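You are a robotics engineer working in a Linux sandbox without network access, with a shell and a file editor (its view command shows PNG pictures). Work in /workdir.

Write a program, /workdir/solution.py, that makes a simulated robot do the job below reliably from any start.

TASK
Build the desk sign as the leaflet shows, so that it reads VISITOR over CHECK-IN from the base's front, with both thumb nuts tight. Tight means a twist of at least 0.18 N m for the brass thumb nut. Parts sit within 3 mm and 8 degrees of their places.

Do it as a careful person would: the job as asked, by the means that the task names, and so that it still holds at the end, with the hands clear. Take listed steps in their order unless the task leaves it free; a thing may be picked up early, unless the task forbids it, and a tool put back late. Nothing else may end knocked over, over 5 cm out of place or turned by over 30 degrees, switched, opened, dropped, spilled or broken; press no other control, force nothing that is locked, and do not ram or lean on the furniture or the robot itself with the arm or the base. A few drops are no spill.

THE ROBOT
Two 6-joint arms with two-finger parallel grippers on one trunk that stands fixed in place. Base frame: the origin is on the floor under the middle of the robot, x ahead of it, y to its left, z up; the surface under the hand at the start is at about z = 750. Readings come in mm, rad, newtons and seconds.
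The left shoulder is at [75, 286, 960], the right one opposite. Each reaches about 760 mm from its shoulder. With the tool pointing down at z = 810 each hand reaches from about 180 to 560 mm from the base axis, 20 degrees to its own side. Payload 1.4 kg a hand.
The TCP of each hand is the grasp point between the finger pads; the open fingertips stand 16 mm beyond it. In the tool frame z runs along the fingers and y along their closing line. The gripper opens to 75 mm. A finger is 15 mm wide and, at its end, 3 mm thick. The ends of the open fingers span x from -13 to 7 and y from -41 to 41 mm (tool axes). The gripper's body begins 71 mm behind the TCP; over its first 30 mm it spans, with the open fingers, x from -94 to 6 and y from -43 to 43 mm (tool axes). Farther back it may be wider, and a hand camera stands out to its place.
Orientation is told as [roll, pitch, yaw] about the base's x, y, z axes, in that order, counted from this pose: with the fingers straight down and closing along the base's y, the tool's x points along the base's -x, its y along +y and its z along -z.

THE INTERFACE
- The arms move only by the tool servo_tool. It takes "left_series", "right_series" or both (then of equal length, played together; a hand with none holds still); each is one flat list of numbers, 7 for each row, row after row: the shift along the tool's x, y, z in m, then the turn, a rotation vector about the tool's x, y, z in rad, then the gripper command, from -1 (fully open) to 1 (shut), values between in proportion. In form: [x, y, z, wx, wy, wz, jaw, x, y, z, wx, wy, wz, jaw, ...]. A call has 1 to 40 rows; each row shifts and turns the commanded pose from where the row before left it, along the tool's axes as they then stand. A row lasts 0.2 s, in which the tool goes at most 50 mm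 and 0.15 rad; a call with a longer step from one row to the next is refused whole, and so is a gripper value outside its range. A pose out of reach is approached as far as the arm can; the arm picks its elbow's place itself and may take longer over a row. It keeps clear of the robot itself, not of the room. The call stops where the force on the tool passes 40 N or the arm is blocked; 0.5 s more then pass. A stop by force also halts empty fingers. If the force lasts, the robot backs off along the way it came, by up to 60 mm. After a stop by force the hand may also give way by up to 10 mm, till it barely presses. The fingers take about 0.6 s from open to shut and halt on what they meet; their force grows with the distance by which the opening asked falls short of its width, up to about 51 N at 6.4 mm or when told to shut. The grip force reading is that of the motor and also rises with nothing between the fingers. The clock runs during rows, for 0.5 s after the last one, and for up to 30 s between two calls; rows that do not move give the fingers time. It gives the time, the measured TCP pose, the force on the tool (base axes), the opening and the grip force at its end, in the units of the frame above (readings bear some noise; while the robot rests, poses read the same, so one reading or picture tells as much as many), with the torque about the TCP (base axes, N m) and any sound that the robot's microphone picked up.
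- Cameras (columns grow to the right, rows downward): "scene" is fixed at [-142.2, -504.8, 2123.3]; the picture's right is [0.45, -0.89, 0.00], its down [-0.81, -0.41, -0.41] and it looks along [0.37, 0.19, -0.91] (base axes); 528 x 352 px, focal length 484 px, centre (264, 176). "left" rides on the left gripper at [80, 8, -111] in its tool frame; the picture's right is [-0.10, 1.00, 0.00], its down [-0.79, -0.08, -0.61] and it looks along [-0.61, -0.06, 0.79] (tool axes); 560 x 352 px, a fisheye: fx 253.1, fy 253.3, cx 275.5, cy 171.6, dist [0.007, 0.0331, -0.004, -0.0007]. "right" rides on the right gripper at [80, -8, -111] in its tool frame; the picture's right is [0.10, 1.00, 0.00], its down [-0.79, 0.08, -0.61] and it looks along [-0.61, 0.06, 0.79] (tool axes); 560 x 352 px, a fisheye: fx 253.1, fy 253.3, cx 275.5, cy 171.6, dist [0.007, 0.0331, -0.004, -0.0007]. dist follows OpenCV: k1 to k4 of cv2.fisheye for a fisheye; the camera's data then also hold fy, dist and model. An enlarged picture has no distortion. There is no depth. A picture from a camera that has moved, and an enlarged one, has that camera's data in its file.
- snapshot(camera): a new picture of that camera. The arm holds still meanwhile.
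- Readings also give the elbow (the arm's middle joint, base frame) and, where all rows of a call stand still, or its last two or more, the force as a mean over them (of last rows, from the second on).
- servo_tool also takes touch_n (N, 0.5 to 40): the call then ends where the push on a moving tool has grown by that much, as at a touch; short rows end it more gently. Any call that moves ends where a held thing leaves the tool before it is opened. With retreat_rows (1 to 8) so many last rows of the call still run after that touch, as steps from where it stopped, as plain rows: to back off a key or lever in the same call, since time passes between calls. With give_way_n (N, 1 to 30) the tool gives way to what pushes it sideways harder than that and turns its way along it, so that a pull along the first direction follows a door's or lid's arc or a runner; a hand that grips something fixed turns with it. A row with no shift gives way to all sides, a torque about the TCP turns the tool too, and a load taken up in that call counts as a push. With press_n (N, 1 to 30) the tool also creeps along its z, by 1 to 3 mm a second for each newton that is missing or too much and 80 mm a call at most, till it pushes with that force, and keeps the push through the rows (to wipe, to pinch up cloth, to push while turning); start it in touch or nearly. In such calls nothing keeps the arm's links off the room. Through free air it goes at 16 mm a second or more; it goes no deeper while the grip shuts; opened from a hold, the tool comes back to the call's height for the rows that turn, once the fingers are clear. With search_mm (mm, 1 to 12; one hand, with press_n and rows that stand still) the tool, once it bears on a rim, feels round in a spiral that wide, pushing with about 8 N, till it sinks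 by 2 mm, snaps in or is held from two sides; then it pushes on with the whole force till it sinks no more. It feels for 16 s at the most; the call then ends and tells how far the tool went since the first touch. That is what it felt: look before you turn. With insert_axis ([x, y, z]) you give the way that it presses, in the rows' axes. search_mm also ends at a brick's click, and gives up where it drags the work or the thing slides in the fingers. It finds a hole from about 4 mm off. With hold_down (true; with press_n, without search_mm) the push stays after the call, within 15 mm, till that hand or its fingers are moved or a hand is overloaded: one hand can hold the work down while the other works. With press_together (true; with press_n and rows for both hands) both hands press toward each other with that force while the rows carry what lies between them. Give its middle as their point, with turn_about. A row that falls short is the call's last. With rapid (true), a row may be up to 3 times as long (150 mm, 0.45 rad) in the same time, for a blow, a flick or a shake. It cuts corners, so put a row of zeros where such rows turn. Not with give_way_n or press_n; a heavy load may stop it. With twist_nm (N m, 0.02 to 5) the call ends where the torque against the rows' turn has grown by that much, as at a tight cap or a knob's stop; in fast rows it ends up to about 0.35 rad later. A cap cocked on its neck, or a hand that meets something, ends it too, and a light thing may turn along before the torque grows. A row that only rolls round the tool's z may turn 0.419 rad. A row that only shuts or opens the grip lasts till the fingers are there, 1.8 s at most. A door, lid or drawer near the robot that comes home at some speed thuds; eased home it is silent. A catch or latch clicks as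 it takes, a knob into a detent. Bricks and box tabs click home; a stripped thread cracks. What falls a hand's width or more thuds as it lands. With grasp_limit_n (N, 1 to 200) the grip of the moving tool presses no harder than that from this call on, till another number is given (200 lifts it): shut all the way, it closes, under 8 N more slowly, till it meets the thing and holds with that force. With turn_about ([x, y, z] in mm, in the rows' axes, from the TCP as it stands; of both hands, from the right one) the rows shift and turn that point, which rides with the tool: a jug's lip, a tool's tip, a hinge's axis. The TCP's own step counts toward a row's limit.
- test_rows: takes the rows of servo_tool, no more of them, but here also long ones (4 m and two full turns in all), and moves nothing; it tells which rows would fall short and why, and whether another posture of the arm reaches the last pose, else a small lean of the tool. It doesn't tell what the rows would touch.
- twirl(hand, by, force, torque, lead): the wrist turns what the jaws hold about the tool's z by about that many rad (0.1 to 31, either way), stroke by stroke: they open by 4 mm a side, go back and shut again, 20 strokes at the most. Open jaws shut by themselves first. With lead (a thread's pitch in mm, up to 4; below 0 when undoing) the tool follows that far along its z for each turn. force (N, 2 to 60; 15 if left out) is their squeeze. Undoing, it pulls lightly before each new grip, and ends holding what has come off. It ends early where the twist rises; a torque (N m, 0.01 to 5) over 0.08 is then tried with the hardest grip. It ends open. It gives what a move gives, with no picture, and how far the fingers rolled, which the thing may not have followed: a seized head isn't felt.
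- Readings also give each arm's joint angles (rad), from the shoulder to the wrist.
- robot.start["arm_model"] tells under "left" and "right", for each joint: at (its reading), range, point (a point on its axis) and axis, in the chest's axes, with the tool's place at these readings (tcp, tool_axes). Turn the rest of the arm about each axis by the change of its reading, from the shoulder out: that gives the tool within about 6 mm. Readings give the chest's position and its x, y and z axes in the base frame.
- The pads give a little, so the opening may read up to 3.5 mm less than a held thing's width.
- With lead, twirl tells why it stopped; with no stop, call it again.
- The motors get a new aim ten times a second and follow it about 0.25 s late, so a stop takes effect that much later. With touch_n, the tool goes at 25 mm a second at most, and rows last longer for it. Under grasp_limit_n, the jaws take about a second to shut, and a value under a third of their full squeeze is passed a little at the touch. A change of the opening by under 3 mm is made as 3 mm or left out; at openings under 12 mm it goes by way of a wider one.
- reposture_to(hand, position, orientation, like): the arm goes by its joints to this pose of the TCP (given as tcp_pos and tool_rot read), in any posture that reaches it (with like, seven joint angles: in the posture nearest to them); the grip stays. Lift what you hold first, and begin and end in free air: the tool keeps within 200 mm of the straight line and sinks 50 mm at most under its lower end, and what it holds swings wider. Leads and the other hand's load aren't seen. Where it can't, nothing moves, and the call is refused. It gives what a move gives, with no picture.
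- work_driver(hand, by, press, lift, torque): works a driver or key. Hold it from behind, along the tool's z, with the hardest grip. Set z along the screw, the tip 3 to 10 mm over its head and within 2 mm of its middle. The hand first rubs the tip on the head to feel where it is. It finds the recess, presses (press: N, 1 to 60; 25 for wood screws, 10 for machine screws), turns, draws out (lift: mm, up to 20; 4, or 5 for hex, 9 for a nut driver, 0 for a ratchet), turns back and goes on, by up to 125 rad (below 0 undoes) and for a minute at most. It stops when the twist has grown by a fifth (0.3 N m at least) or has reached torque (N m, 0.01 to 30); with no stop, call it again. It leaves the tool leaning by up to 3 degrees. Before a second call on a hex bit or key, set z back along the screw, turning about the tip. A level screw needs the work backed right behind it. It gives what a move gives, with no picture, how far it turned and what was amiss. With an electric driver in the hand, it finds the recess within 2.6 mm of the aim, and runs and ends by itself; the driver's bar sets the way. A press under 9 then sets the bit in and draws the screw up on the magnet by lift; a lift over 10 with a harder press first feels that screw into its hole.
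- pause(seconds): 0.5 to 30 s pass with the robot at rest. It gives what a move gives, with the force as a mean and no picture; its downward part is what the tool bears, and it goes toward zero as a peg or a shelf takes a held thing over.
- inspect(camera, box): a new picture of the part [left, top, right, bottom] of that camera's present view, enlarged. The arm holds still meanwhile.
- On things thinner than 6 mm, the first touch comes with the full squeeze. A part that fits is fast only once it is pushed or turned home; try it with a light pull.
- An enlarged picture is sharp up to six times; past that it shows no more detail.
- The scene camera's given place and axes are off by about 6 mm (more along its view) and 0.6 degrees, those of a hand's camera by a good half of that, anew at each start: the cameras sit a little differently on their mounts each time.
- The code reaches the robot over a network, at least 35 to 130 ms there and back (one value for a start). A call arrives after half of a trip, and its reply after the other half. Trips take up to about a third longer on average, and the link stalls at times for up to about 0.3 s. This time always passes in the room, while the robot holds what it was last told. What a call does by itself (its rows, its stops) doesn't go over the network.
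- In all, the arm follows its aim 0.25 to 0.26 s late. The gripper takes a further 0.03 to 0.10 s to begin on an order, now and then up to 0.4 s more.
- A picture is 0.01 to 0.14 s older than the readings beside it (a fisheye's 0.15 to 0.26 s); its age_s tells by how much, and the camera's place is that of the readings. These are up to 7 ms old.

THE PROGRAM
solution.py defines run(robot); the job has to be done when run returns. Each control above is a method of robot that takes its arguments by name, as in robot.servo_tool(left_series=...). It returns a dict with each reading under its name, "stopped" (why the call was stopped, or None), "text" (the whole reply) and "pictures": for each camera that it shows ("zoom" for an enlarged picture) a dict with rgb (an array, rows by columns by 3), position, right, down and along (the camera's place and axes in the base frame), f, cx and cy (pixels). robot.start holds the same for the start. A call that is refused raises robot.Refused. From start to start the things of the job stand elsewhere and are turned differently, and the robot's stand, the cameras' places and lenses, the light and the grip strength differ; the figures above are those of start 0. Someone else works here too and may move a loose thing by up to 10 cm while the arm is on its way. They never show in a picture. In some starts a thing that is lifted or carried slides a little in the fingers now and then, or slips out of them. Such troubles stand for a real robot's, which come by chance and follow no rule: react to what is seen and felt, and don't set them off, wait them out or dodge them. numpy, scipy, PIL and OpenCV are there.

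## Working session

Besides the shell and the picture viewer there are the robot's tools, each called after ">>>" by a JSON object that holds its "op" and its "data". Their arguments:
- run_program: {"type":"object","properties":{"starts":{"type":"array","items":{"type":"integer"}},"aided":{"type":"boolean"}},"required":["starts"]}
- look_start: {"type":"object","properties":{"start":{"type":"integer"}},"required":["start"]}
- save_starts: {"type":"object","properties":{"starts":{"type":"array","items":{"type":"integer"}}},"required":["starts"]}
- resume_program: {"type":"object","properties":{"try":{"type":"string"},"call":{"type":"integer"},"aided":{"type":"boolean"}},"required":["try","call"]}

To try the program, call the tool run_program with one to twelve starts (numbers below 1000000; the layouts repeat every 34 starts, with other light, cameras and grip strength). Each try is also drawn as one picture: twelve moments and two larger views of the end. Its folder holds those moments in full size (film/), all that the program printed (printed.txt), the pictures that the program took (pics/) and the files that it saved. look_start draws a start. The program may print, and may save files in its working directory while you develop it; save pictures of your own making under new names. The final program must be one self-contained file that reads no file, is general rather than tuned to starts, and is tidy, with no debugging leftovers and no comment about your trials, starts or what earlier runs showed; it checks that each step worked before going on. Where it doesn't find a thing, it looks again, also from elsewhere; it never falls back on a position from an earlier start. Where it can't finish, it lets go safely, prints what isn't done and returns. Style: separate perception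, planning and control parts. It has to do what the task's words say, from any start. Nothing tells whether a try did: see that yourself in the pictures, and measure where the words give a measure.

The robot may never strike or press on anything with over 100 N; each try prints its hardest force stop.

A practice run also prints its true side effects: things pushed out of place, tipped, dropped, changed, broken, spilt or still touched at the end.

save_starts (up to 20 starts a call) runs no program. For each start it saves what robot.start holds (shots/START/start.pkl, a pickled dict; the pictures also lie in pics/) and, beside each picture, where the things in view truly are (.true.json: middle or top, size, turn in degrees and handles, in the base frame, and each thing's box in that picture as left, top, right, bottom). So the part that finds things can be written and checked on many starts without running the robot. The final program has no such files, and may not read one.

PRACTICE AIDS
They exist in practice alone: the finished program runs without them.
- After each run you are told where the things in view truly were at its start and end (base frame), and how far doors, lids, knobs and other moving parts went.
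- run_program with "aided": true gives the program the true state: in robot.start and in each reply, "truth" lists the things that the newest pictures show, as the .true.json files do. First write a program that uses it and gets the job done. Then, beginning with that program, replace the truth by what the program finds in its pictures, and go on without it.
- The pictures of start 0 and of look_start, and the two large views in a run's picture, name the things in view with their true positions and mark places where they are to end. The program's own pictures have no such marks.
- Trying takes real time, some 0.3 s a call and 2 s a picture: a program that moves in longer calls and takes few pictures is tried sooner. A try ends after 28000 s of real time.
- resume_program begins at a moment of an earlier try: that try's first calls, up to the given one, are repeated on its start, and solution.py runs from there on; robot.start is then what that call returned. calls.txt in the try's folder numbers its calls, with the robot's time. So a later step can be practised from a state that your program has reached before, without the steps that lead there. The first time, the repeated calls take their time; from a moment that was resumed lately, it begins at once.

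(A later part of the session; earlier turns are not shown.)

```bash
cd /workdir; ls; wc -l src/*.py; cat build.py; cat src/00_head.py src/10_geometry.py src/20_arm.py
```

```text
__pycache__
build.py
cal
campose.py
dev.py
devx.py
e1.py
e2.py
e3.py
e4.py
fing.py
fitkin.py
geo.py
k5.pkl
meas.py
mont.py
o.py
off.py
pics
runs
shots
sol.py
solution.py
src
start0
sv.py
t1.py
t2.py
tcal.py
tr.py
v
views.py
xl.py
   24 src/00_head.py
  121 src/10_geometry.py
  114 src/20_arm.py
  268 src/30_shapes.py
  202 src/40_picture.py
  155 src/45_adjust.py
  317 src/50_find.py
  160 src/70_plan.py
  163 src/80_hand.py
 1524 total
import glob,sys
def source(dev=False):
    fs=sorted(glob.glob('/workdir/src/*.py'))
    return ''.join(open(f).read() for f in fs).rstrip()+'\n'
if __name__=='__main__':
    open('/workdir/sol.py','w').write(source())
    if len(sys.argv)>1:
        extra=open(sys.argv[1]).read() if sys.argv[1]!='final' else ''
        open('/workdir/solution.py','w').write(source()+('\n\n'+extra if extra else ''))
"""Build the desk sign: VISITOR over CHECK-IN, both thumb nuts tight.

Parts: geometry and models, perception, planning, control, the job.
Lengths are in mm, angles in rad, poses are 4 x 4 matrices in the robot's base frame.
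"""
import copy
import functools
import heapq
import itertools
from collections import namedtuple

import cv2
import numpy as np
from scipy import ndimage
from scipy.optimize import linear_sum_assignment
from scipy.sparse import coo_matrix
from scipy.sparse.csgraph import connected_components
from scipy.spatial import ConvexHull, cKDTree
from scipy.spatial.transform import Rotation



class Trouble(Exception):
    """A step didn't work out."""

# ======================================================================================
# Geometry
# ======================================================================================

DEG = np.pi / 180
UP = np.array([0.0, 0.0, 1.0])
FINGERS_DOWN = np.diag([-1.0, 1.0, -1.0])


def rot_x(angle):
    c, s = np.cos(angle), np.sin(angle)
    return np.array([[1, 0, 0], [0, c, -s], [0, s, c]])


def rot_y(angle):
    c, s = np.cos(angle), np.sin(angle)
    return np.array([[c, 0, s], [0, 1, 0], [-s, 0, c]])


def rot_z(angle):
    c, s = np.cos(angle), np.sin(angle)
    return np.array([[c, -s, 0], [s, c, 0], [0, 0, 1]])


def rotation(vector):
    return cv2.Rodrigues(np.array(vector, float))[0]


def rotation_vector(matrix):
    return Rotation.from_matrix(matrix[:3, :3]).as_rotvec()


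def frame(axes=None, origin=(0, 0, 0)):
    pose = np.eye(4)
    if axes is not None:
        pose[:3, :3] = axes
    pose[:3, 3] = origin
    return pose


def shift(x, y, z):
    return frame(None, (x, y, z))


def inverse(pose):
    return frame(pose[:3, :3].T, -pose[:3, :3].T @ pose[:3, 3])


def transform(pose, points):
    return np.asarray(points, float) @ pose[:3, :3].T + pose[:3, 3]


def twist_frame(twist):
    return frame(rotation(twist[:3]), twist[3:])


def nudged(pose, twist):
    """The pose turned about its own origin and shifted, both along the base's axes."""
    return frame(rotation(twist[:3]) @ pose[:3, :3], pose[:3, 3] + twist[3:])


def difference(start, goal):
    """The twist by which `start` has to be nudged to become `goal`."""
    return np.r_[rotation_vector(goal[:3, :3] @ start[:3, :3].T), goal[:3, 3] - start[:3, 3]]


def raised(pose, height):
    return shift(0, 0, height) @ pose


def heading(vector):
    return np.arctan2(vector[1], vector[0])


def unit(vectors):
    return vectors / np.maximum(np.linalg.norm(vectors, axis=-1, keepdims=True), 1e-12)


def tool_down(position, yaw, pitch=0.0, roll=0.0):
    return frame(rot_z(yaw) @ rot_y(pitch) @ rot_x(roll) @ FINGERS_DOWN, position)


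def box_corners(low, high):
    return np.array(list(itertools.product(*zip(low, high))), float)


def circle(radius, height, count, centre=(0, 0)):
    angles = (np.arange(count) + 0.5) * 2 * np.pi / count
    return np.c_[centre[0] + radius * np.cos(angles), centre[1] + radius * np.sin(angles),
                 np.full(count, float(height))]


class Solid:
    """A convex body, given by its corners."""

    def __init__(self, corners):
        self.corners = np.array(corners, float)
        self.planes = np.unique(ConvexHull(self.corners).equations.round(5), axis=0)

    @classmethod
    def box(cls, low, high):
        return cls(box_corners(low, high))

    @classmethod
    def cylinder(cls, radius, bottom, top, centre=(0, 0)):
        return cls(np.r_[circle(radius, bottom, 12, centre), circle(radius, top, 12, centre)])

    def distance(self, points):
        """How far points lie outside the nearest face's plane; negative inside."""
        return (points @ self.planes[:, :3].T + self.planes[:, 3]).max(axis=-1)

    def hides(self, eye, points, margin=0.0):
        """Which sight lines from the eye to the points pass through the body."""
        outside = self.planes[:, :3] @ eye + self.planes[:, 3] - margin
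        rate = (points - eye) @ self.planes[:, :3].T
        crossing = -outside / np.where(np.abs(rate) < 1e-9, 1e-9, rate)
        enters = np.where(rate <= -1e-9, crossing, 0).max(axis=-1)
        leaves = np.where(rate > -1e-9, crossing, 1).min(axis=-1)
        return enters < np.minimum(leaves, 1)


# ======================================================================================
# Models: the arms
# ======================================================================================

UPPER_ARM, FOREARM, WRIST_LINK, ELBOW_BEND = 264.0, 252.24, 74.0, 1.811
WRIST_TO_TCP = np.array([44.0, 0.0, 166.3])
JOINT_LOW = np.array([-2.2, -1.536, 0.035, -1.536, -1.536, -2.059])
JOINT_HIGH = np.array([2.2, 2.059, 3.054, 1.536, 1.536, 2.059])
MAX_GAP = 75.0


class Arm:
    """Kinematics of one arm, and how its true pose departs from the one that is read.

    Joints: azimuth, shoulder, elbow, wrist pitch, wrist roll, spin. The errors are joint
    offsets, the foot's place, the camera's mount, sag under gravity and backlash.
    """

    OFFSET, FOOT, MOUNT, SAG, PLAY = (slice(0, 6), slice(6, 12), slice(12, 18), slice(18, 25),
                                      slice(25, 31))
    TYPICAL = np.r_[np.zeros(25), np.array([-0.15, 0, 0, 0, -0.1, -0.05]) * DEG]
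    SPREAD = np.r_[[2 * DEG] * 6, [0.6 * DEG] * 3, [6.0] * 3, [0.22 * DEG] * 3, 2.2, 2.2, 4.5,
                   [0.8 * DEG] * 7, [0.08 * DEG] * 6]

    def __init__(self, side, mount):
        self.side = side
        self.foot = np.array([60.0, -300.0 if side == "right" else 300.0, 960.0])
        self.mount = mount
        self.errors = self.TYPICAL.copy()

    @staticmethod
    def _slopes(joints):
        """How far the upper arm, the forearm and the wrist link point below the level."""
        return np.cumsum(joints[1:4]) - [np.pi / 2, ELBOW_BEND, np.pi / 2]

    def skeleton(self, joints):
        """Places of the shoulder, the elbow and the two wrist joints."""
        slopes = self._slopes(joints)
        links = np.array([UPPER_ARM, FOREARM, WRIST_LINK])
        out = 20 + np.r_[0, np.cumsum(links * np.cos(slopes))]
        down = np.r_[0, np.cumsum(links * np.sin(slopes))]
        return self.foot + np.c_[out * np.cos(joints[0]), out * np.sin(joints[0]), -down]

    def forward(self, joints):
        pitch = self._slopes(joints)[2] - np.pi / 2
        axes = tool_down((0, 0, 0), joints[0], pitch, joints[4])[:3, :3] @ rot_z(joints[5])
        return frame(axes, self.skeleton(joints)[3] + axes @ WRIST_TO_TCP)

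    def backward(self, pose):
        """Joints for a read pose, regardless of their ranges; None if it is too far."""
        wrist = pose[:3, 3] - pose[:3, :3] @ WRIST_TO_TCP - self.foot
        azimuth = heading(wrist)
        axes = rot_z(-azimuth) @ pose[:3, :3]
        roll = np.arcsin(np.clip(axes[1, 2], -1, 1))
        pitch = np.arctan2(-axes[0, 2], -axes[2, 2])
        spin = heading((rot_y(pitch) @ rot_x(roll) @ FINGERS_DOWN).T @ axes[:, 0])
        out = np.hypot(wrist[0], wrist[1]) - 20 + WRIST_LINK * np.sin(pitch)
        down = -wrist[2] - WRIST_LINK * np.cos(pitch)
        cosine = (out**2 + down**2 - UPPER_ARM**2 - FOREARM**2) / (2 * UPPER_ARM * FOREARM)
        if abs(cosine) > 1:
            return None
        bend = np.arccos(cosine)
        shoulder = np.pi / 2 + np.arctan2(down, out) - np.arctan2(
            FOREARM * np.sin(bend), UPPER_ARM + FOREARM * cosine)
        elbow = bend - np.pi / 2 + ELBOW_BEND
        return np.array([azimuth, shoulder, elbow, pitch + np.pi - shoulder - elbow, roll, spin])

    def point_rates(self, joints, point):
        """How fast a point of the tool moves with each joint."""
        places = [transform(self.forward(joints + step), point) for step in np.eye(7, 6) * 1e-4]
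        return (np.array(places[:6]) - places[6]) / 1e-4

    def true_tool(self, joints, preload=0.0, errors=None):
        errors = self.errors if errors is None else errors
        slopes = self._slopes(joints)
        upper, fore, hand = np.cos(slopes) * [1, 1, np.cos(joints[4])]
        sideways = np.sin(slopes[2]) * np.sin(joints[4])
        loads = errors[self.SAG] * [upper, fore, hand, fore, hand, hand, sideways]
        sag = np.array([0, loads[:3].sum(), loads[3:5].sum(), loads[5], loads[6], 0])
        tool = self.forward(joints + errors[self.OFFSET] + sag + errors[self.PLAY] * preload)
        foot = shift(*self.foot)
        return foot @ twist_frame(errors[self.FOOT]) @ inverse(foot) @ tool

    def true_mount(self, errors=None):
        return self.mount @ twist_frame((self.errors if errors is None else errors)[self.MOUNT])

    def true_camera(self, joints, preload=0.0, errors=None):
        return self.true_tool(joints, preload, errors) @ self.true_mount(errors)

    def camera_response(self, joints, preload):
        """The camera's twist, in its own axes, for one spread of each error."""
        back = inverse(self.true_camera(joints, preload))
        moved = [back @ self.true_camera(joints, preload, self.errors + step)
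                 for step in np.diag(self.SPREAD) * 0.01]
        return np.array([np.r_[rotation_vector(m), m[:3, 3]] for m in moved]).T / 0.01

    def joints_for(self, tool, preload=0.0, margin=0.03):
        """Joint readings at which the tool truly has this pose; None if out of reach."""
        read = tool
        for _ in range(4):
            joints = self.backward(read)
            if joints is None:
                return None
            read = nudged(read, difference(self.true_tool(joints, preload), tool))
        joints = self.backward(read)
        return joints if joints is not None and joint_room(joints) > margin else None


def joint_room(joints):
    """How far the joints are from the nearest end of range, or from a stretched elbow."""
    stretch = joints[2] - (ELBOW_BEND - np.pi / 2) - 0.15
    return min((joints - JOINT_LOW).min(), (JOINT_HIGH - joints).min(), stretch)
```

```bash
cd /workdir; cat src/30_shapes.py src/40_picture.py
```

```text
# ======================================================================================
# Models: the things of the job and the gripper
# ======================================================================================
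# Every part's x points away from the reader, its y to the reader's left and its z up.

DESK = 750.0
TILE = np.array([12.0, 30.0, 48.0])
SLOT_SIZE, SLOT_PITCH, SLOT_DEPTH = (13.2, 31.2), 34.0, 7.0
LOWER_ROW, UPPER_ROW = "CHECK-IN", "VISITOR"
HALF_LENGTH, POST_Y = 168.0, 152.0
PLATE_TOP, BASE_TOP = 6.0, 22.0
POST_STEPS = ((8.5, 63.5), (6.0, 119.5), (3.0, 143.5))
POST_TIP = POST_STEPS[-1][1]
NUT_HEAD, NUT_COLLAR = (12.7, -3.0, 8.0), (9.5, -8.0, -3.0)
TRAY_TOP, TRAY_FLOOR = 11.0, 5.0

BLUE, WARM, BRASS, BRIGHT, DARK = range(5)
Edges = namedtuple("Edges", "points along inward cue")


def join_edges(parts):
    parts = [Edges(np.zeros((0, 3)), np.zeros((0, 3)), np.zeros((0, 3)), np.zeros(0, int)), *parts]
    return Edges(*(np.concatenate(column) for column in zip(*parts)))


def line_edge(start, end, inward, cue, step=3.0, trim=1.5):
    start, end = np.array(start, float), np.array(end, float)
    length = np.linalg.norm(end - start)
    along = (end - start) / length
    count = max(2, int(length / step))
    points = start + np.linspace(trim, length - trim, count)[:, None] * along
    return Edges(points, np.tile(along, (count, 1)), np.tile(inward, (count, 1)) * 1.0,
                 np.full(count, cue))


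def ring_edge(radius, height, centre, cue, outside=False, count=16):
    points = circle(radius, height, count, centre)
    radial = circle(1, 0, count)
    return Edges(points, np.cross(UP, radial), radial if outside else -radial, np.full(count, cue))


def box_outline(eye, low, high, cue, step, bevel=0.0):
    """The edges of a box that bound it as seen from the eye."""
    bounds, axes, parts = np.array([low, high], float), np.eye(3), []
    facing = np.array([eye < bounds[0], eye > bounds[1]])
    for a, b, c in ((0, 1, 2), (0, 2, 1), (1, 2, 0)):
        for i, j in itertools.product((0, 1), (0, 1)):
            if facing[i, a] != facing[j, b]:
                inward = (1 - 2 * i) * axes[a] + (1 - 2 * j) * axes[b]
                corner = bounds[i, a] * axes[a] + bounds[j, b] * axes[b] + bevel * inward
                parts.append(line_edge(corner + bounds[0, c] * axes[c],
                                       corner + bounds[1, c] * axes[c], inward, cue, step))
    return parts


def cylinder_outline(eye, radius, bottom, top, centre, cue, step=3.0):
    offset = eye[:2] - centre
    if np.linalg.norm(offset) < radius + 3:
        return []
    parts = []
    for side in (-1, 1):
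        angle = heading(offset) + side * np.arccos(radius / np.linalg.norm(offset))
        radial = np.array([np.cos(angle), np.sin(angle), 0])
        foot = np.r_[centre, 0] + radius * radial
        parts.append(line_edge(foot + bottom * UP, foot + top * UP, -radial, cue, step))
    return parts


def slot_y(index, count):
    return ((count - 1) / 2 - index) * SLOT_PITCH


def slot_rims(count, height):
    x, y = np.array(SLOT_SIZE) / 2
    parts = []
    for middle in slot_y(np.arange(count), count):
        for s in (-1, 1):
            parts.append(line_edge((s * x, middle - y, height), (s * x, middle + y, height),
                                   (s, 0, 0), BRIGHT, 5.0, 3.0))
            parts.append(line_edge((-x, middle + s * y, height), (x, middle + s * y, height),
                                   (0, s, 0), BRIGHT, 3.0, 2.5))
    return parts


class Thing:
    """A rigid part: its pose, its convex pieces and the edges by which it is seen."""

    solids = ()

    def __init__(self, pose):
        self.pose = pose

    @property
    def place(self):
        return self.pose[:3, 3]

    def distance(self, points):
        local = transform(inverse(self.pose), points)
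        return np.min([solid.distance(local) for solid in self.solids], axis=0)


class Tile(Thing):
    """Its origin is its middle; the letter is on the face toward -x."""

    solids = (Solid.box(-TILE / 2, TILE / 2),)
    radius, colour = 30.0, "blue"
    letter, held = None, False

    def outline(self, eye):
        parts = box_outline(eye, -TILE / 2, TILE / 2, BLUE, 2.0 if self.held else 3.0, 0.2)
        if self.held and np.all(np.abs(eye[1:]) > TILE[1:] / 2):
            corner = np.r_[0, np.sign(eye[1:]) * (TILE[1:] / 2 - 0.2)]
            lower = 1 + np.argmin(self.pose[2, 1:3] * np.sign(eye[1:]))
            inward = -corner * (np.arange(3) != lower)
            parts.append(line_edge(corner - (6, 0, 0), corner + (6, 0, 0), unit(inward), DARK, 1.5))
        return join_edges(parts)


class Nut(Thing):
    """Its origin is its middle; z runs from the collar to the knurled head."""

    solids = (Solid.cylinder(*NUT_HEAD), Solid.cylinder(*NUT_COLLAR))
    radius, colour = 16.0, "brass"

    def outline(self, eye):
        parts = []
        for radius, bottom, top in (NUT_HEAD, NUT_COLLAR):
            parts += cylinder_outline(eye, radius, bottom, top, (0, 0), BRASS, 2.0)
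            for height, up in ((bottom, -1), (top, 1)):
                ring = ring_edge(radius, height, (0, 0), BRASS, count=32)
                bounds = ((eye[2] - height) * up > 0) != (((ring.points - eye) * ring.inward).sum(1) > 0)
                ring = ring._replace(inward=ring.inward - up * UP)
                parts.append(Edges(*(column[bounds] for column in ring)))
        edges = join_edges(parts)
        beyond = eye + 2 * (edges.points - 0.5 * edges.inward - eye)
        bounds = ~np.any([solid.hides(eye, beyond) for solid in self.solids], axis=0)
        return Edges(*(column[bounds] for column in edges))


class Tray(Thing):
    """A flat block with a grid of slots and the peg for a nut."""

    solids = (Solid.box((-100, -85, 0), (100, 85, TRAY_TOP)),
              Solid.cylinder(2.5, TRAY_TOP, TRAY_TOP + 9, (-75, -52)))
    slots = [(x, y) for x in (75, 0) for y in (-52, 0, 52)] + [(-75, 52)]
    radius = 135.0


class Leaflet(Thing):
    """A leaning board; its origin is the middle of its foot."""

    face = frame(rot_y(30 * DEG))
    solids = (Solid(np.r_[transform(face, box_corners((-2, -213, 0), (6, 213, 303))),
                          box_corners((0, -213, 0), (170, 213, 0))]),)
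    radius = 380.0


class Stand(Thing):
    """The slab on which the robot's arms stand; it reaches over the desk's edge."""

    bounds = ((-100, -435, 800), (160, 435, 860))
    solids = (Solid.box(*bounds), Solid.cylinder(60, 860, 1010, (60, -300)),
              Solid.cylinder(60, 860, 1010, (60, 300)))
    radius = 1200.0

    def outline(self, eye):
        edges = join_edges(box_outline(eye, *self.bounds, DARK, 15.0))
        return Edges(*(column[edges.points[:, 0] > 90] for column in edges))


class Base(Thing):
    """Its origin is on the desk, under the middle of the row of slots."""

    radius = 230.0
    posts = [(0.0, -POST_Y), (0.0, POST_Y)]
    strip = ((-20, -HALF_LENGTH, PLATE_TOP), (20, HALF_LENGTH, BASE_TOP))
    solids = (Solid.box(*strip), Solid.box((-45, -172, 0), (45, 172, PLATE_TOP)),
              *(Solid.cylinder(radius, BASE_TOP, top, post)
                for post in posts for radius, top in POST_STEPS))
    rims = slot_rims(len(LOWER_ROW), BASE_TOP)

    def outline(self, eye):
        parts = box_outline(eye, *self.strip, WARM, 8.0) + self.rims
        for post in self.posts:
            bottom = BASE_TOP
            for radius, top in POST_STEPS:
                parts += cylinder_outline(eye, radius, bottom, top - 1, post, WARM)
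                bottom = top
        return join_edges(parts)


class Rail(Thing):
    """Its origin is the middle of its underside."""

    radius = 170.0

    def __init__(self, pose, slotted):
        super().__init__(pose)
        self.slotted = slotted
        self.height, self.hole = (14.0, 6.65) if slotted else (10.0, 3.75)
        self.bounds = ((-14, -HALF_LENGTH, 0), (14, HALF_LENGTH, self.height))
        self.solids = (Solid.box(*self.bounds),)
        self.rims = [ring_edge(self.hole, self.height, post, BRIGHT, True) for post in Base.posts]
        if slotted:
            self.rims += slot_rims(len(UPPER_ROW), self.height)

    def outline(self, eye):
        return join_edges(box_outline(eye, *self.bounds, WARM, 8.0) + self.rims)


class Fingertips(Thing):
    """The open fingers as their own camera sees them; they tell how it is mounted."""

    def __init__(self, picture):
        self.picture = picture

    @property
    def pose(self):
        return self.picture.tool

    def outline(self, eye):
        parts = []
        for s in (-1, 1):
            parts += [line_edge((6.9, s * 40.15, 12), (7, s * 43.65, -8), (0, -s, 0), DARK, 2, 0),
                      line_edge((7, s * 46.8, -18), (7, s * 57.7, -44), (0, -s, 0), DARK, 2.8, 0),
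                      line_edge((-14.2, s * 37.5, 6), (-30.2, s * 37.5, -18), (0, s, 0), DARK, 2.8, 0),
                      line_edge((5.9, s * 38.5, 16), (5.9, s * 39.3, 16), (0, 0, -1), DARK, 0.25, 0)]
        return join_edges(parts)


FINGER_SECTIONS = ((16, -8, 3), (-10, -26, 6.5), (-48, -58, 22), (-60, -94, 23))


@functools.lru_cache(maxsize=None)
def gripper_solids(gap):
    """The fingers and the body, in the tool's frame."""
    def slab(z, back, thickness, side):
        return [(x, side * (gap / 2 + t), z) for x in (back, 7) for t in (0, thickness)]

    fingers = [Solid(slab(*lower, side) + slab(*upper, side))
               for side in (-1, 1) for lower, upper in zip(FINGER_SECTIONS, FINGER_SECTIONS[1:])]
    width = max(43, gap / 2 + 23)
    return fingers + [Solid.box((-94, -width, -101), (7, width, -60)),
                      Solid.cylinder(32, -200, -101, (-44, 0))]


def arc(centre, radii, start, end):
    angles = np.linspace(start, end, 24) * DEG
    return list(np.c_[np.cos(angles), np.sin(angles)] * radii + centre)


STROKES = {
    "-": [[(-5, 0), (5, 0)]],
    "C": [arc((1, 0), (8.3, 11.7), 35, 325)],
    "E": [[(7, 11.5), (-6.5, 11.5), (-6.5, -11.5), (7, -11.5)], [(-6.5, 0), (4.5, 0)]],
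    "H": [[(-7.3, 11.5), (-7.3, -11.5)], [(7.3, 11.5), (7.3, -11.5)], [(-7.3, 0), (7.3, 0)]],
    "I": [[(0, 11.5), (0, -11.5)]],
    "K": [[(-6.5, 11.5), (-6.5, -11.5)], [(7.3, 11.5), (-6.5, -2)], [(-2, 2), (7.5, -11.5)]],
    "N": [[(-7.3, -11.5), (-7.3, 11.5), (7.3, -11.5), (7.3, 11.5)]],
    "O": [arc((0, 0), (8.3, 11.7), 0, 360)],
    "R": [[(-6, -11.5), (-6, 11.5), *arc((1, 5.7), 5.8, 90, -90), (-6, 0)], [(0, 0), (7, -11.5)]],
    "S": [arc((0, 5.8), (6.5, 5.8), 25, 270) + arc((0, -5.8), (6.5, 5.8), 90, -155)],
    "T": [[(-8, 11.5), (8, 11.5)], [(0, 11.5), (0, -11.5)]],
    "V": [[(-8.3, 11.5), (0, -11.5), (8.3, 11.5)]],
}
SAME_UPSIDE_DOWN = "-HINOS"


# ======================================================================================
# Perception: pictures
# ======================================================================================

CUE_WEIGHTS = np.array([[-1, 0, 1], [1, 0, -1], [0, 1, -1], [1 / 3] * 3, [-1 / 3] * 3], np.float32)
CUE_LEVEL = np.array([0.1, 0.25, 0.45, -9, -9])
CUE_CONTRAST = np.array([0.15, 0.18, 0.25, 0.12, 0.3])

Sighting = namedtuple("Sighting", "picture thing points normals expected")


def camera_pose(data):
    u, _, vt = np.linalg.svd(np.array([data["right"], data["down"], data["along"]], float).T)
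    return frame(u @ vt, data["position"])


def sample(image, pixels):
    """Values of an image at pixel places of any shape."""
    count = pixels.size // 2
    flat = np.resize(np.clip(pixels, -9, 9999).astype(np.float32), (count // 1000 + 1, 1000, 2))
    values = cv2.remap(image.astype(np.float32), flat, None, cv2.INTER_LINEAR)
    return values.reshape(-1, *image.shape[2:])[:count].reshape(pixels.shape[:-1] + image.shape[2:])


class Picture:
    """A picture of a hand camera, with the arm's state in which it was taken."""

    def __init__(self, data, arm, command, gap, white):
        self.rgb = np.asarray(data["rgb"], np.uint8)
        self.arm, self.gap = arm, gap
        self.focal = np.array([data["f"], data.get("fy", data["f"])], float)
        self.centre = np.array([data["cx"], data["cy"]], float) - 0.5
        self.distortion = np.array(data["dist"]) if data.get("model") == "fisheye" else None
        self.joints = arm.backward(camera_pose(data) @ inverse(arm.mount))
        self.preload = np.clip((command - self.joints) / 0.003, -1, 1)
        self.white = white
        self.wobble = np.zeros(6)
        self.masks = {}
        self.response = None
        self.update()

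    def update(self):
        self.pose = self.arm.true_camera(self.joints, self.preload) @ twist_frame(self.wobble)
        self.tool = self.pose @ inverse(self.arm.true_mount())
        self.eye = self.pose[:3, 3]

    def seen_from(self, joints):
        """The same lens in another posture, for working out what it would show."""
        view = copy.copy(self)
        view.joints, view.wobble = joints, np.zeros(6)
        view.update()
        return view

    def _bent(self, angles):
        return angles * np.polyval(np.r_[self.distortion[::-1], 1], angles**2)

    def project(self, points):
        local = (points - self.eye) @ self.pose[:3, :3]
        if self.distortion is None:
            scale = 1 / np.maximum(local[..., 2], 1e-3)
        else:
            radius = np.maximum(np.hypot(local[..., 0], local[..., 1]), 1e-9)
            scale = self._bent(np.minimum(np.arctan2(radius, local[..., 2]), 1.6)) / radius
        return local[..., :2] * scale[..., None] * self.focal + self.centre

    def rays(self, pixels):
        """Unit sight lines in the camera's axes."""
        plane = (pixels - self.centre) / self.focal
        if self.distortion is None:
            return unit(np.concatenate([plane, np.ones_like(plane[..., :1])], -1))
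        radius = np.linalg.norm(plane, axis=-1, keepdims=True)
        table = np.linspace(0, 1.5, 600)
        angle = np.interp(radius, self._bent(table), table)
        return np.concatenate([unit(plane) * np.sin(angle), np.cos(angle)], -1)

    def on_level(self, pixels, height):
        """Where the sight lines of these pixels come down to a height."""
        rays = self.rays(pixels) @ self.pose[:3, :3].T
        return self.eye + rays * (height - self.eye[2]) / np.minimum(rays[..., 2:], -1e-3)

    def in_frame(self, pixels, border=3):
        inside = np.all((pixels >= border) & (pixels < np.array(self.rgb.shape[1::-1]) - border), -1)
        if self.distortion is not None:
            inside &= np.linalg.norm(pixels - self.centre, axis=-1) < 284 - border
        return inside

    def behind_gripper(self, points, margin):
        eye = self.arm.true_mount()[:3, 3]
        local = transform(inverse(self.tool), points)
        return np.any([s.hides(eye, local, margin) for s in gripper_solids(round(self.gap))], 0)

    def logs(self):
        """Logarithms of the colours; the desk is neutral."""
        return np.log(cv2.GaussianBlur(self.rgb.astype(np.float32), (0, 0), 0.7) + 6) - self.white

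    def mask(self, name):
        if name not in self.masks:
            self.masks[name] = getattr(self, "_mask_" + name)().astype(np.uint8)
        return self.masks[name]

    def _mask_open(self):
        height, width = self.rgb.shape[:2]
        pixels = np.stack(np.meshgrid(np.arange(1.5, width, 4), np.arange(1.5, height, 4)), -1)
        far = transform(self.pose, 500 * self.rays(pixels))
        free = self.in_frame(pixels, 1) & ~self.behind_gripper(far, 3.0)
        return cv2.resize(free.astype(np.uint8), (width, height), interpolation=cv2.INTER_NEAREST)

    def _mask_blue(self):
        blue = (self.logs() @ CUE_WEIGHTS[BLUE] > 0.21).astype(np.uint8)
        disc = cv2.getStructuringElement(cv2.MORPH_ELLIPSE, (int(self.focal[0] / 80) * 2 + 1,) * 2)
        return ndimage.binary_fill_holes(cv2.morphologyEx(blue, cv2.MORPH_CLOSE, disc))

    def _mask_brass(self):
        red, green, blue = np.moveaxis(self.logs(), 2, 0)
        return (green - blue > 0.6) & (green - blue > 1.3 * (red - green))

    def _mask_wood(self):
        return (self.logs() @ CUE_WEIGHTS[WARM] > 0.27) & (self.mask("brass") == 0)

    def _mask_grey(self):
        logs = self.logs()
        grey = np.ptp(logs, axis=2) < 0.16
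        return grey & (logs.mean(2) > np.percentile(logs.mean(2)[self.mask("open") > 0], 85) - 0.65)

    def shows(self, name, points):
        """Whether the points are in view, and whether they have that colour there."""
        pixels = np.rint(self.project(points)).astype(int)
        column = np.clip(pixels[..., 0], 0, self.rgb.shape[1] - 1)
        row = np.clip(pixels[..., 1], 0, self.rgb.shape[0] - 1)
        seen = (column == pixels[..., 0]) & (row == pixels[..., 1])
        seen &= self.mask("open")[row, column] > 0
        return seen, seen & (self.mask(name)[row, column] > 0)

    def hidden(self, points, things, margin=0.5):
        hidden = np.zeros(points.shape[:-1], bool)
        for thing in things:
            back = inverse(thing.pose)
            eye, local = transform(back, self.eye), transform(back, points)
            near = np.linalg.norm(np.cross(unit(local - eye), eye), axis=-1) < thing.radius + 2
            if near.any():
                for solid in thing.solids:
                    hidden[near] |= solid.hides(eye, local[near], margin)
        return hidden

    def sight(self, thing, reach, others=()):
        """Find the thing's edges within `reach` mm of where they are expected."""
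        edges = thing.outline(transform(inverse(thing.pose), self.eye))
        points = transform(thing.pose, edges.points)
        pixels = self.project(points)
        keep = self.in_frame(pixels, 5)
        if keep.any() and thing.solids:
            keep[keep] = ~(self.behind_gripper(points[keep], 1.0)
                           | self.hidden(points[keep], [thing], -0.4)
                           | self.hidden(points[keep], [o for o in others if o is not thing]))
        edges, points, pixels = Edges(*(c[keep] for c in edges)), points[keep], pixels[keep]
        if not keep.any():
            return Sighting(self, thing, points, points, 0)
        axes = thing.pose[:3, :3].T
        along = unit(self.project(points + 0.1 * edges.along @ axes) - pixels)
        across = along[:, ::-1] * [1, -1]
        inner = self.project(points + 0.1 * edges.inward @ axes) - pixels
        across *= np.where((inner * across).sum(1) < 0, -1, 1)[:, None]
        distance = np.linalg.norm(points - self.eye, axis=1)
        window = np.clip(reach * self.focal[0] / distance, 1.5, 40)
        offset, found = self._search(pixels, across, window, edges.cue)
        pixels = pixels + offset[:, None] * across
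        normals = unit(np.cross(self.rays(pixels), self.rays(pixels + along)))
        normals /= np.hypot(0.4 / self.focal[0], 0.12 / distance)[:, None]
        return Sighting(self, thing, edges.points[found], normals[found], len(points))

    def _search(self, pixels, across, window, cue):
        """The step of the right kind along each search line, to a fraction of a pixel."""
        steps = np.arange(-np.ceil(window.max()) - 3, np.ceil(window.max()) + 3.1, 0.5)
        lines = pixels[:, None] + steps[:, None] * across[:, None]
        along = across[:, None, ::-1] * [1, -1]
        colours = sample(self.rgb, np.stack([lines - along, lines, lines + along])).mean(0)
        slope = np.linalg.norm(ndimage.gaussian_filter1d(colours, 1.6, axis=1, order=1), axis=2)
        level = np.einsum("ijk,ik->ij", np.log(colours + 6) - self.white, CUE_WEIGHTS[cue])
        level = ndimage.gaussian_filter1d(level, 1.0, axis=1)
        inner, outer = np.roll(level, -3, 1), np.roll(level, 3, 1)
        good = (slope >= np.roll(slope, 1, 1)) & (slope > np.roll(slope, -1, 1)) & (slope > 1.0)
        good &= (inner - outer > CUE_CONTRAST[cue, None]) & (inner > CUE_LEVEL[cue, None])
        if cue[0] == BLUE:
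            good &= np.roll(sample(self.mask("blue"), lines), 5, 1) < 0.5
        good &= (np.abs(steps) <= window[:, None]) & self.in_frame(lines, 2)
        score = good * np.sqrt(slope) * (inner - outer) * np.exp(-(steps / window[:, None])**2)
        best, rows = np.clip(score.argmax(1), 1, len(steps) - 2), np.arange(len(pixels))
        before, peak, after = (slope[rows, best + k] for k in (-1, 0, 1))
        fraction = (before - after) / np.minimum(2 * (before - 2 * peak + after), -1e-6)
        return steps[best] + 0.5 * np.clip(fraction, -1, 1), good[rows, best]


def balance_white(pictures):
    """The colour cast of one camera, from the bright grey surfaces below it."""
    casts = []
    for picture in pictures:
        logs = picture.logs()[10:130, 150:410].reshape(-1, 3) + picture.white
        logs = logs[logs.mean(1) > np.median(logs.mean(1))]
        casts.append(np.median(logs - logs[:, 1:2], axis=0))
    return np.median(casts, axis=0).astype(np.float32)
```

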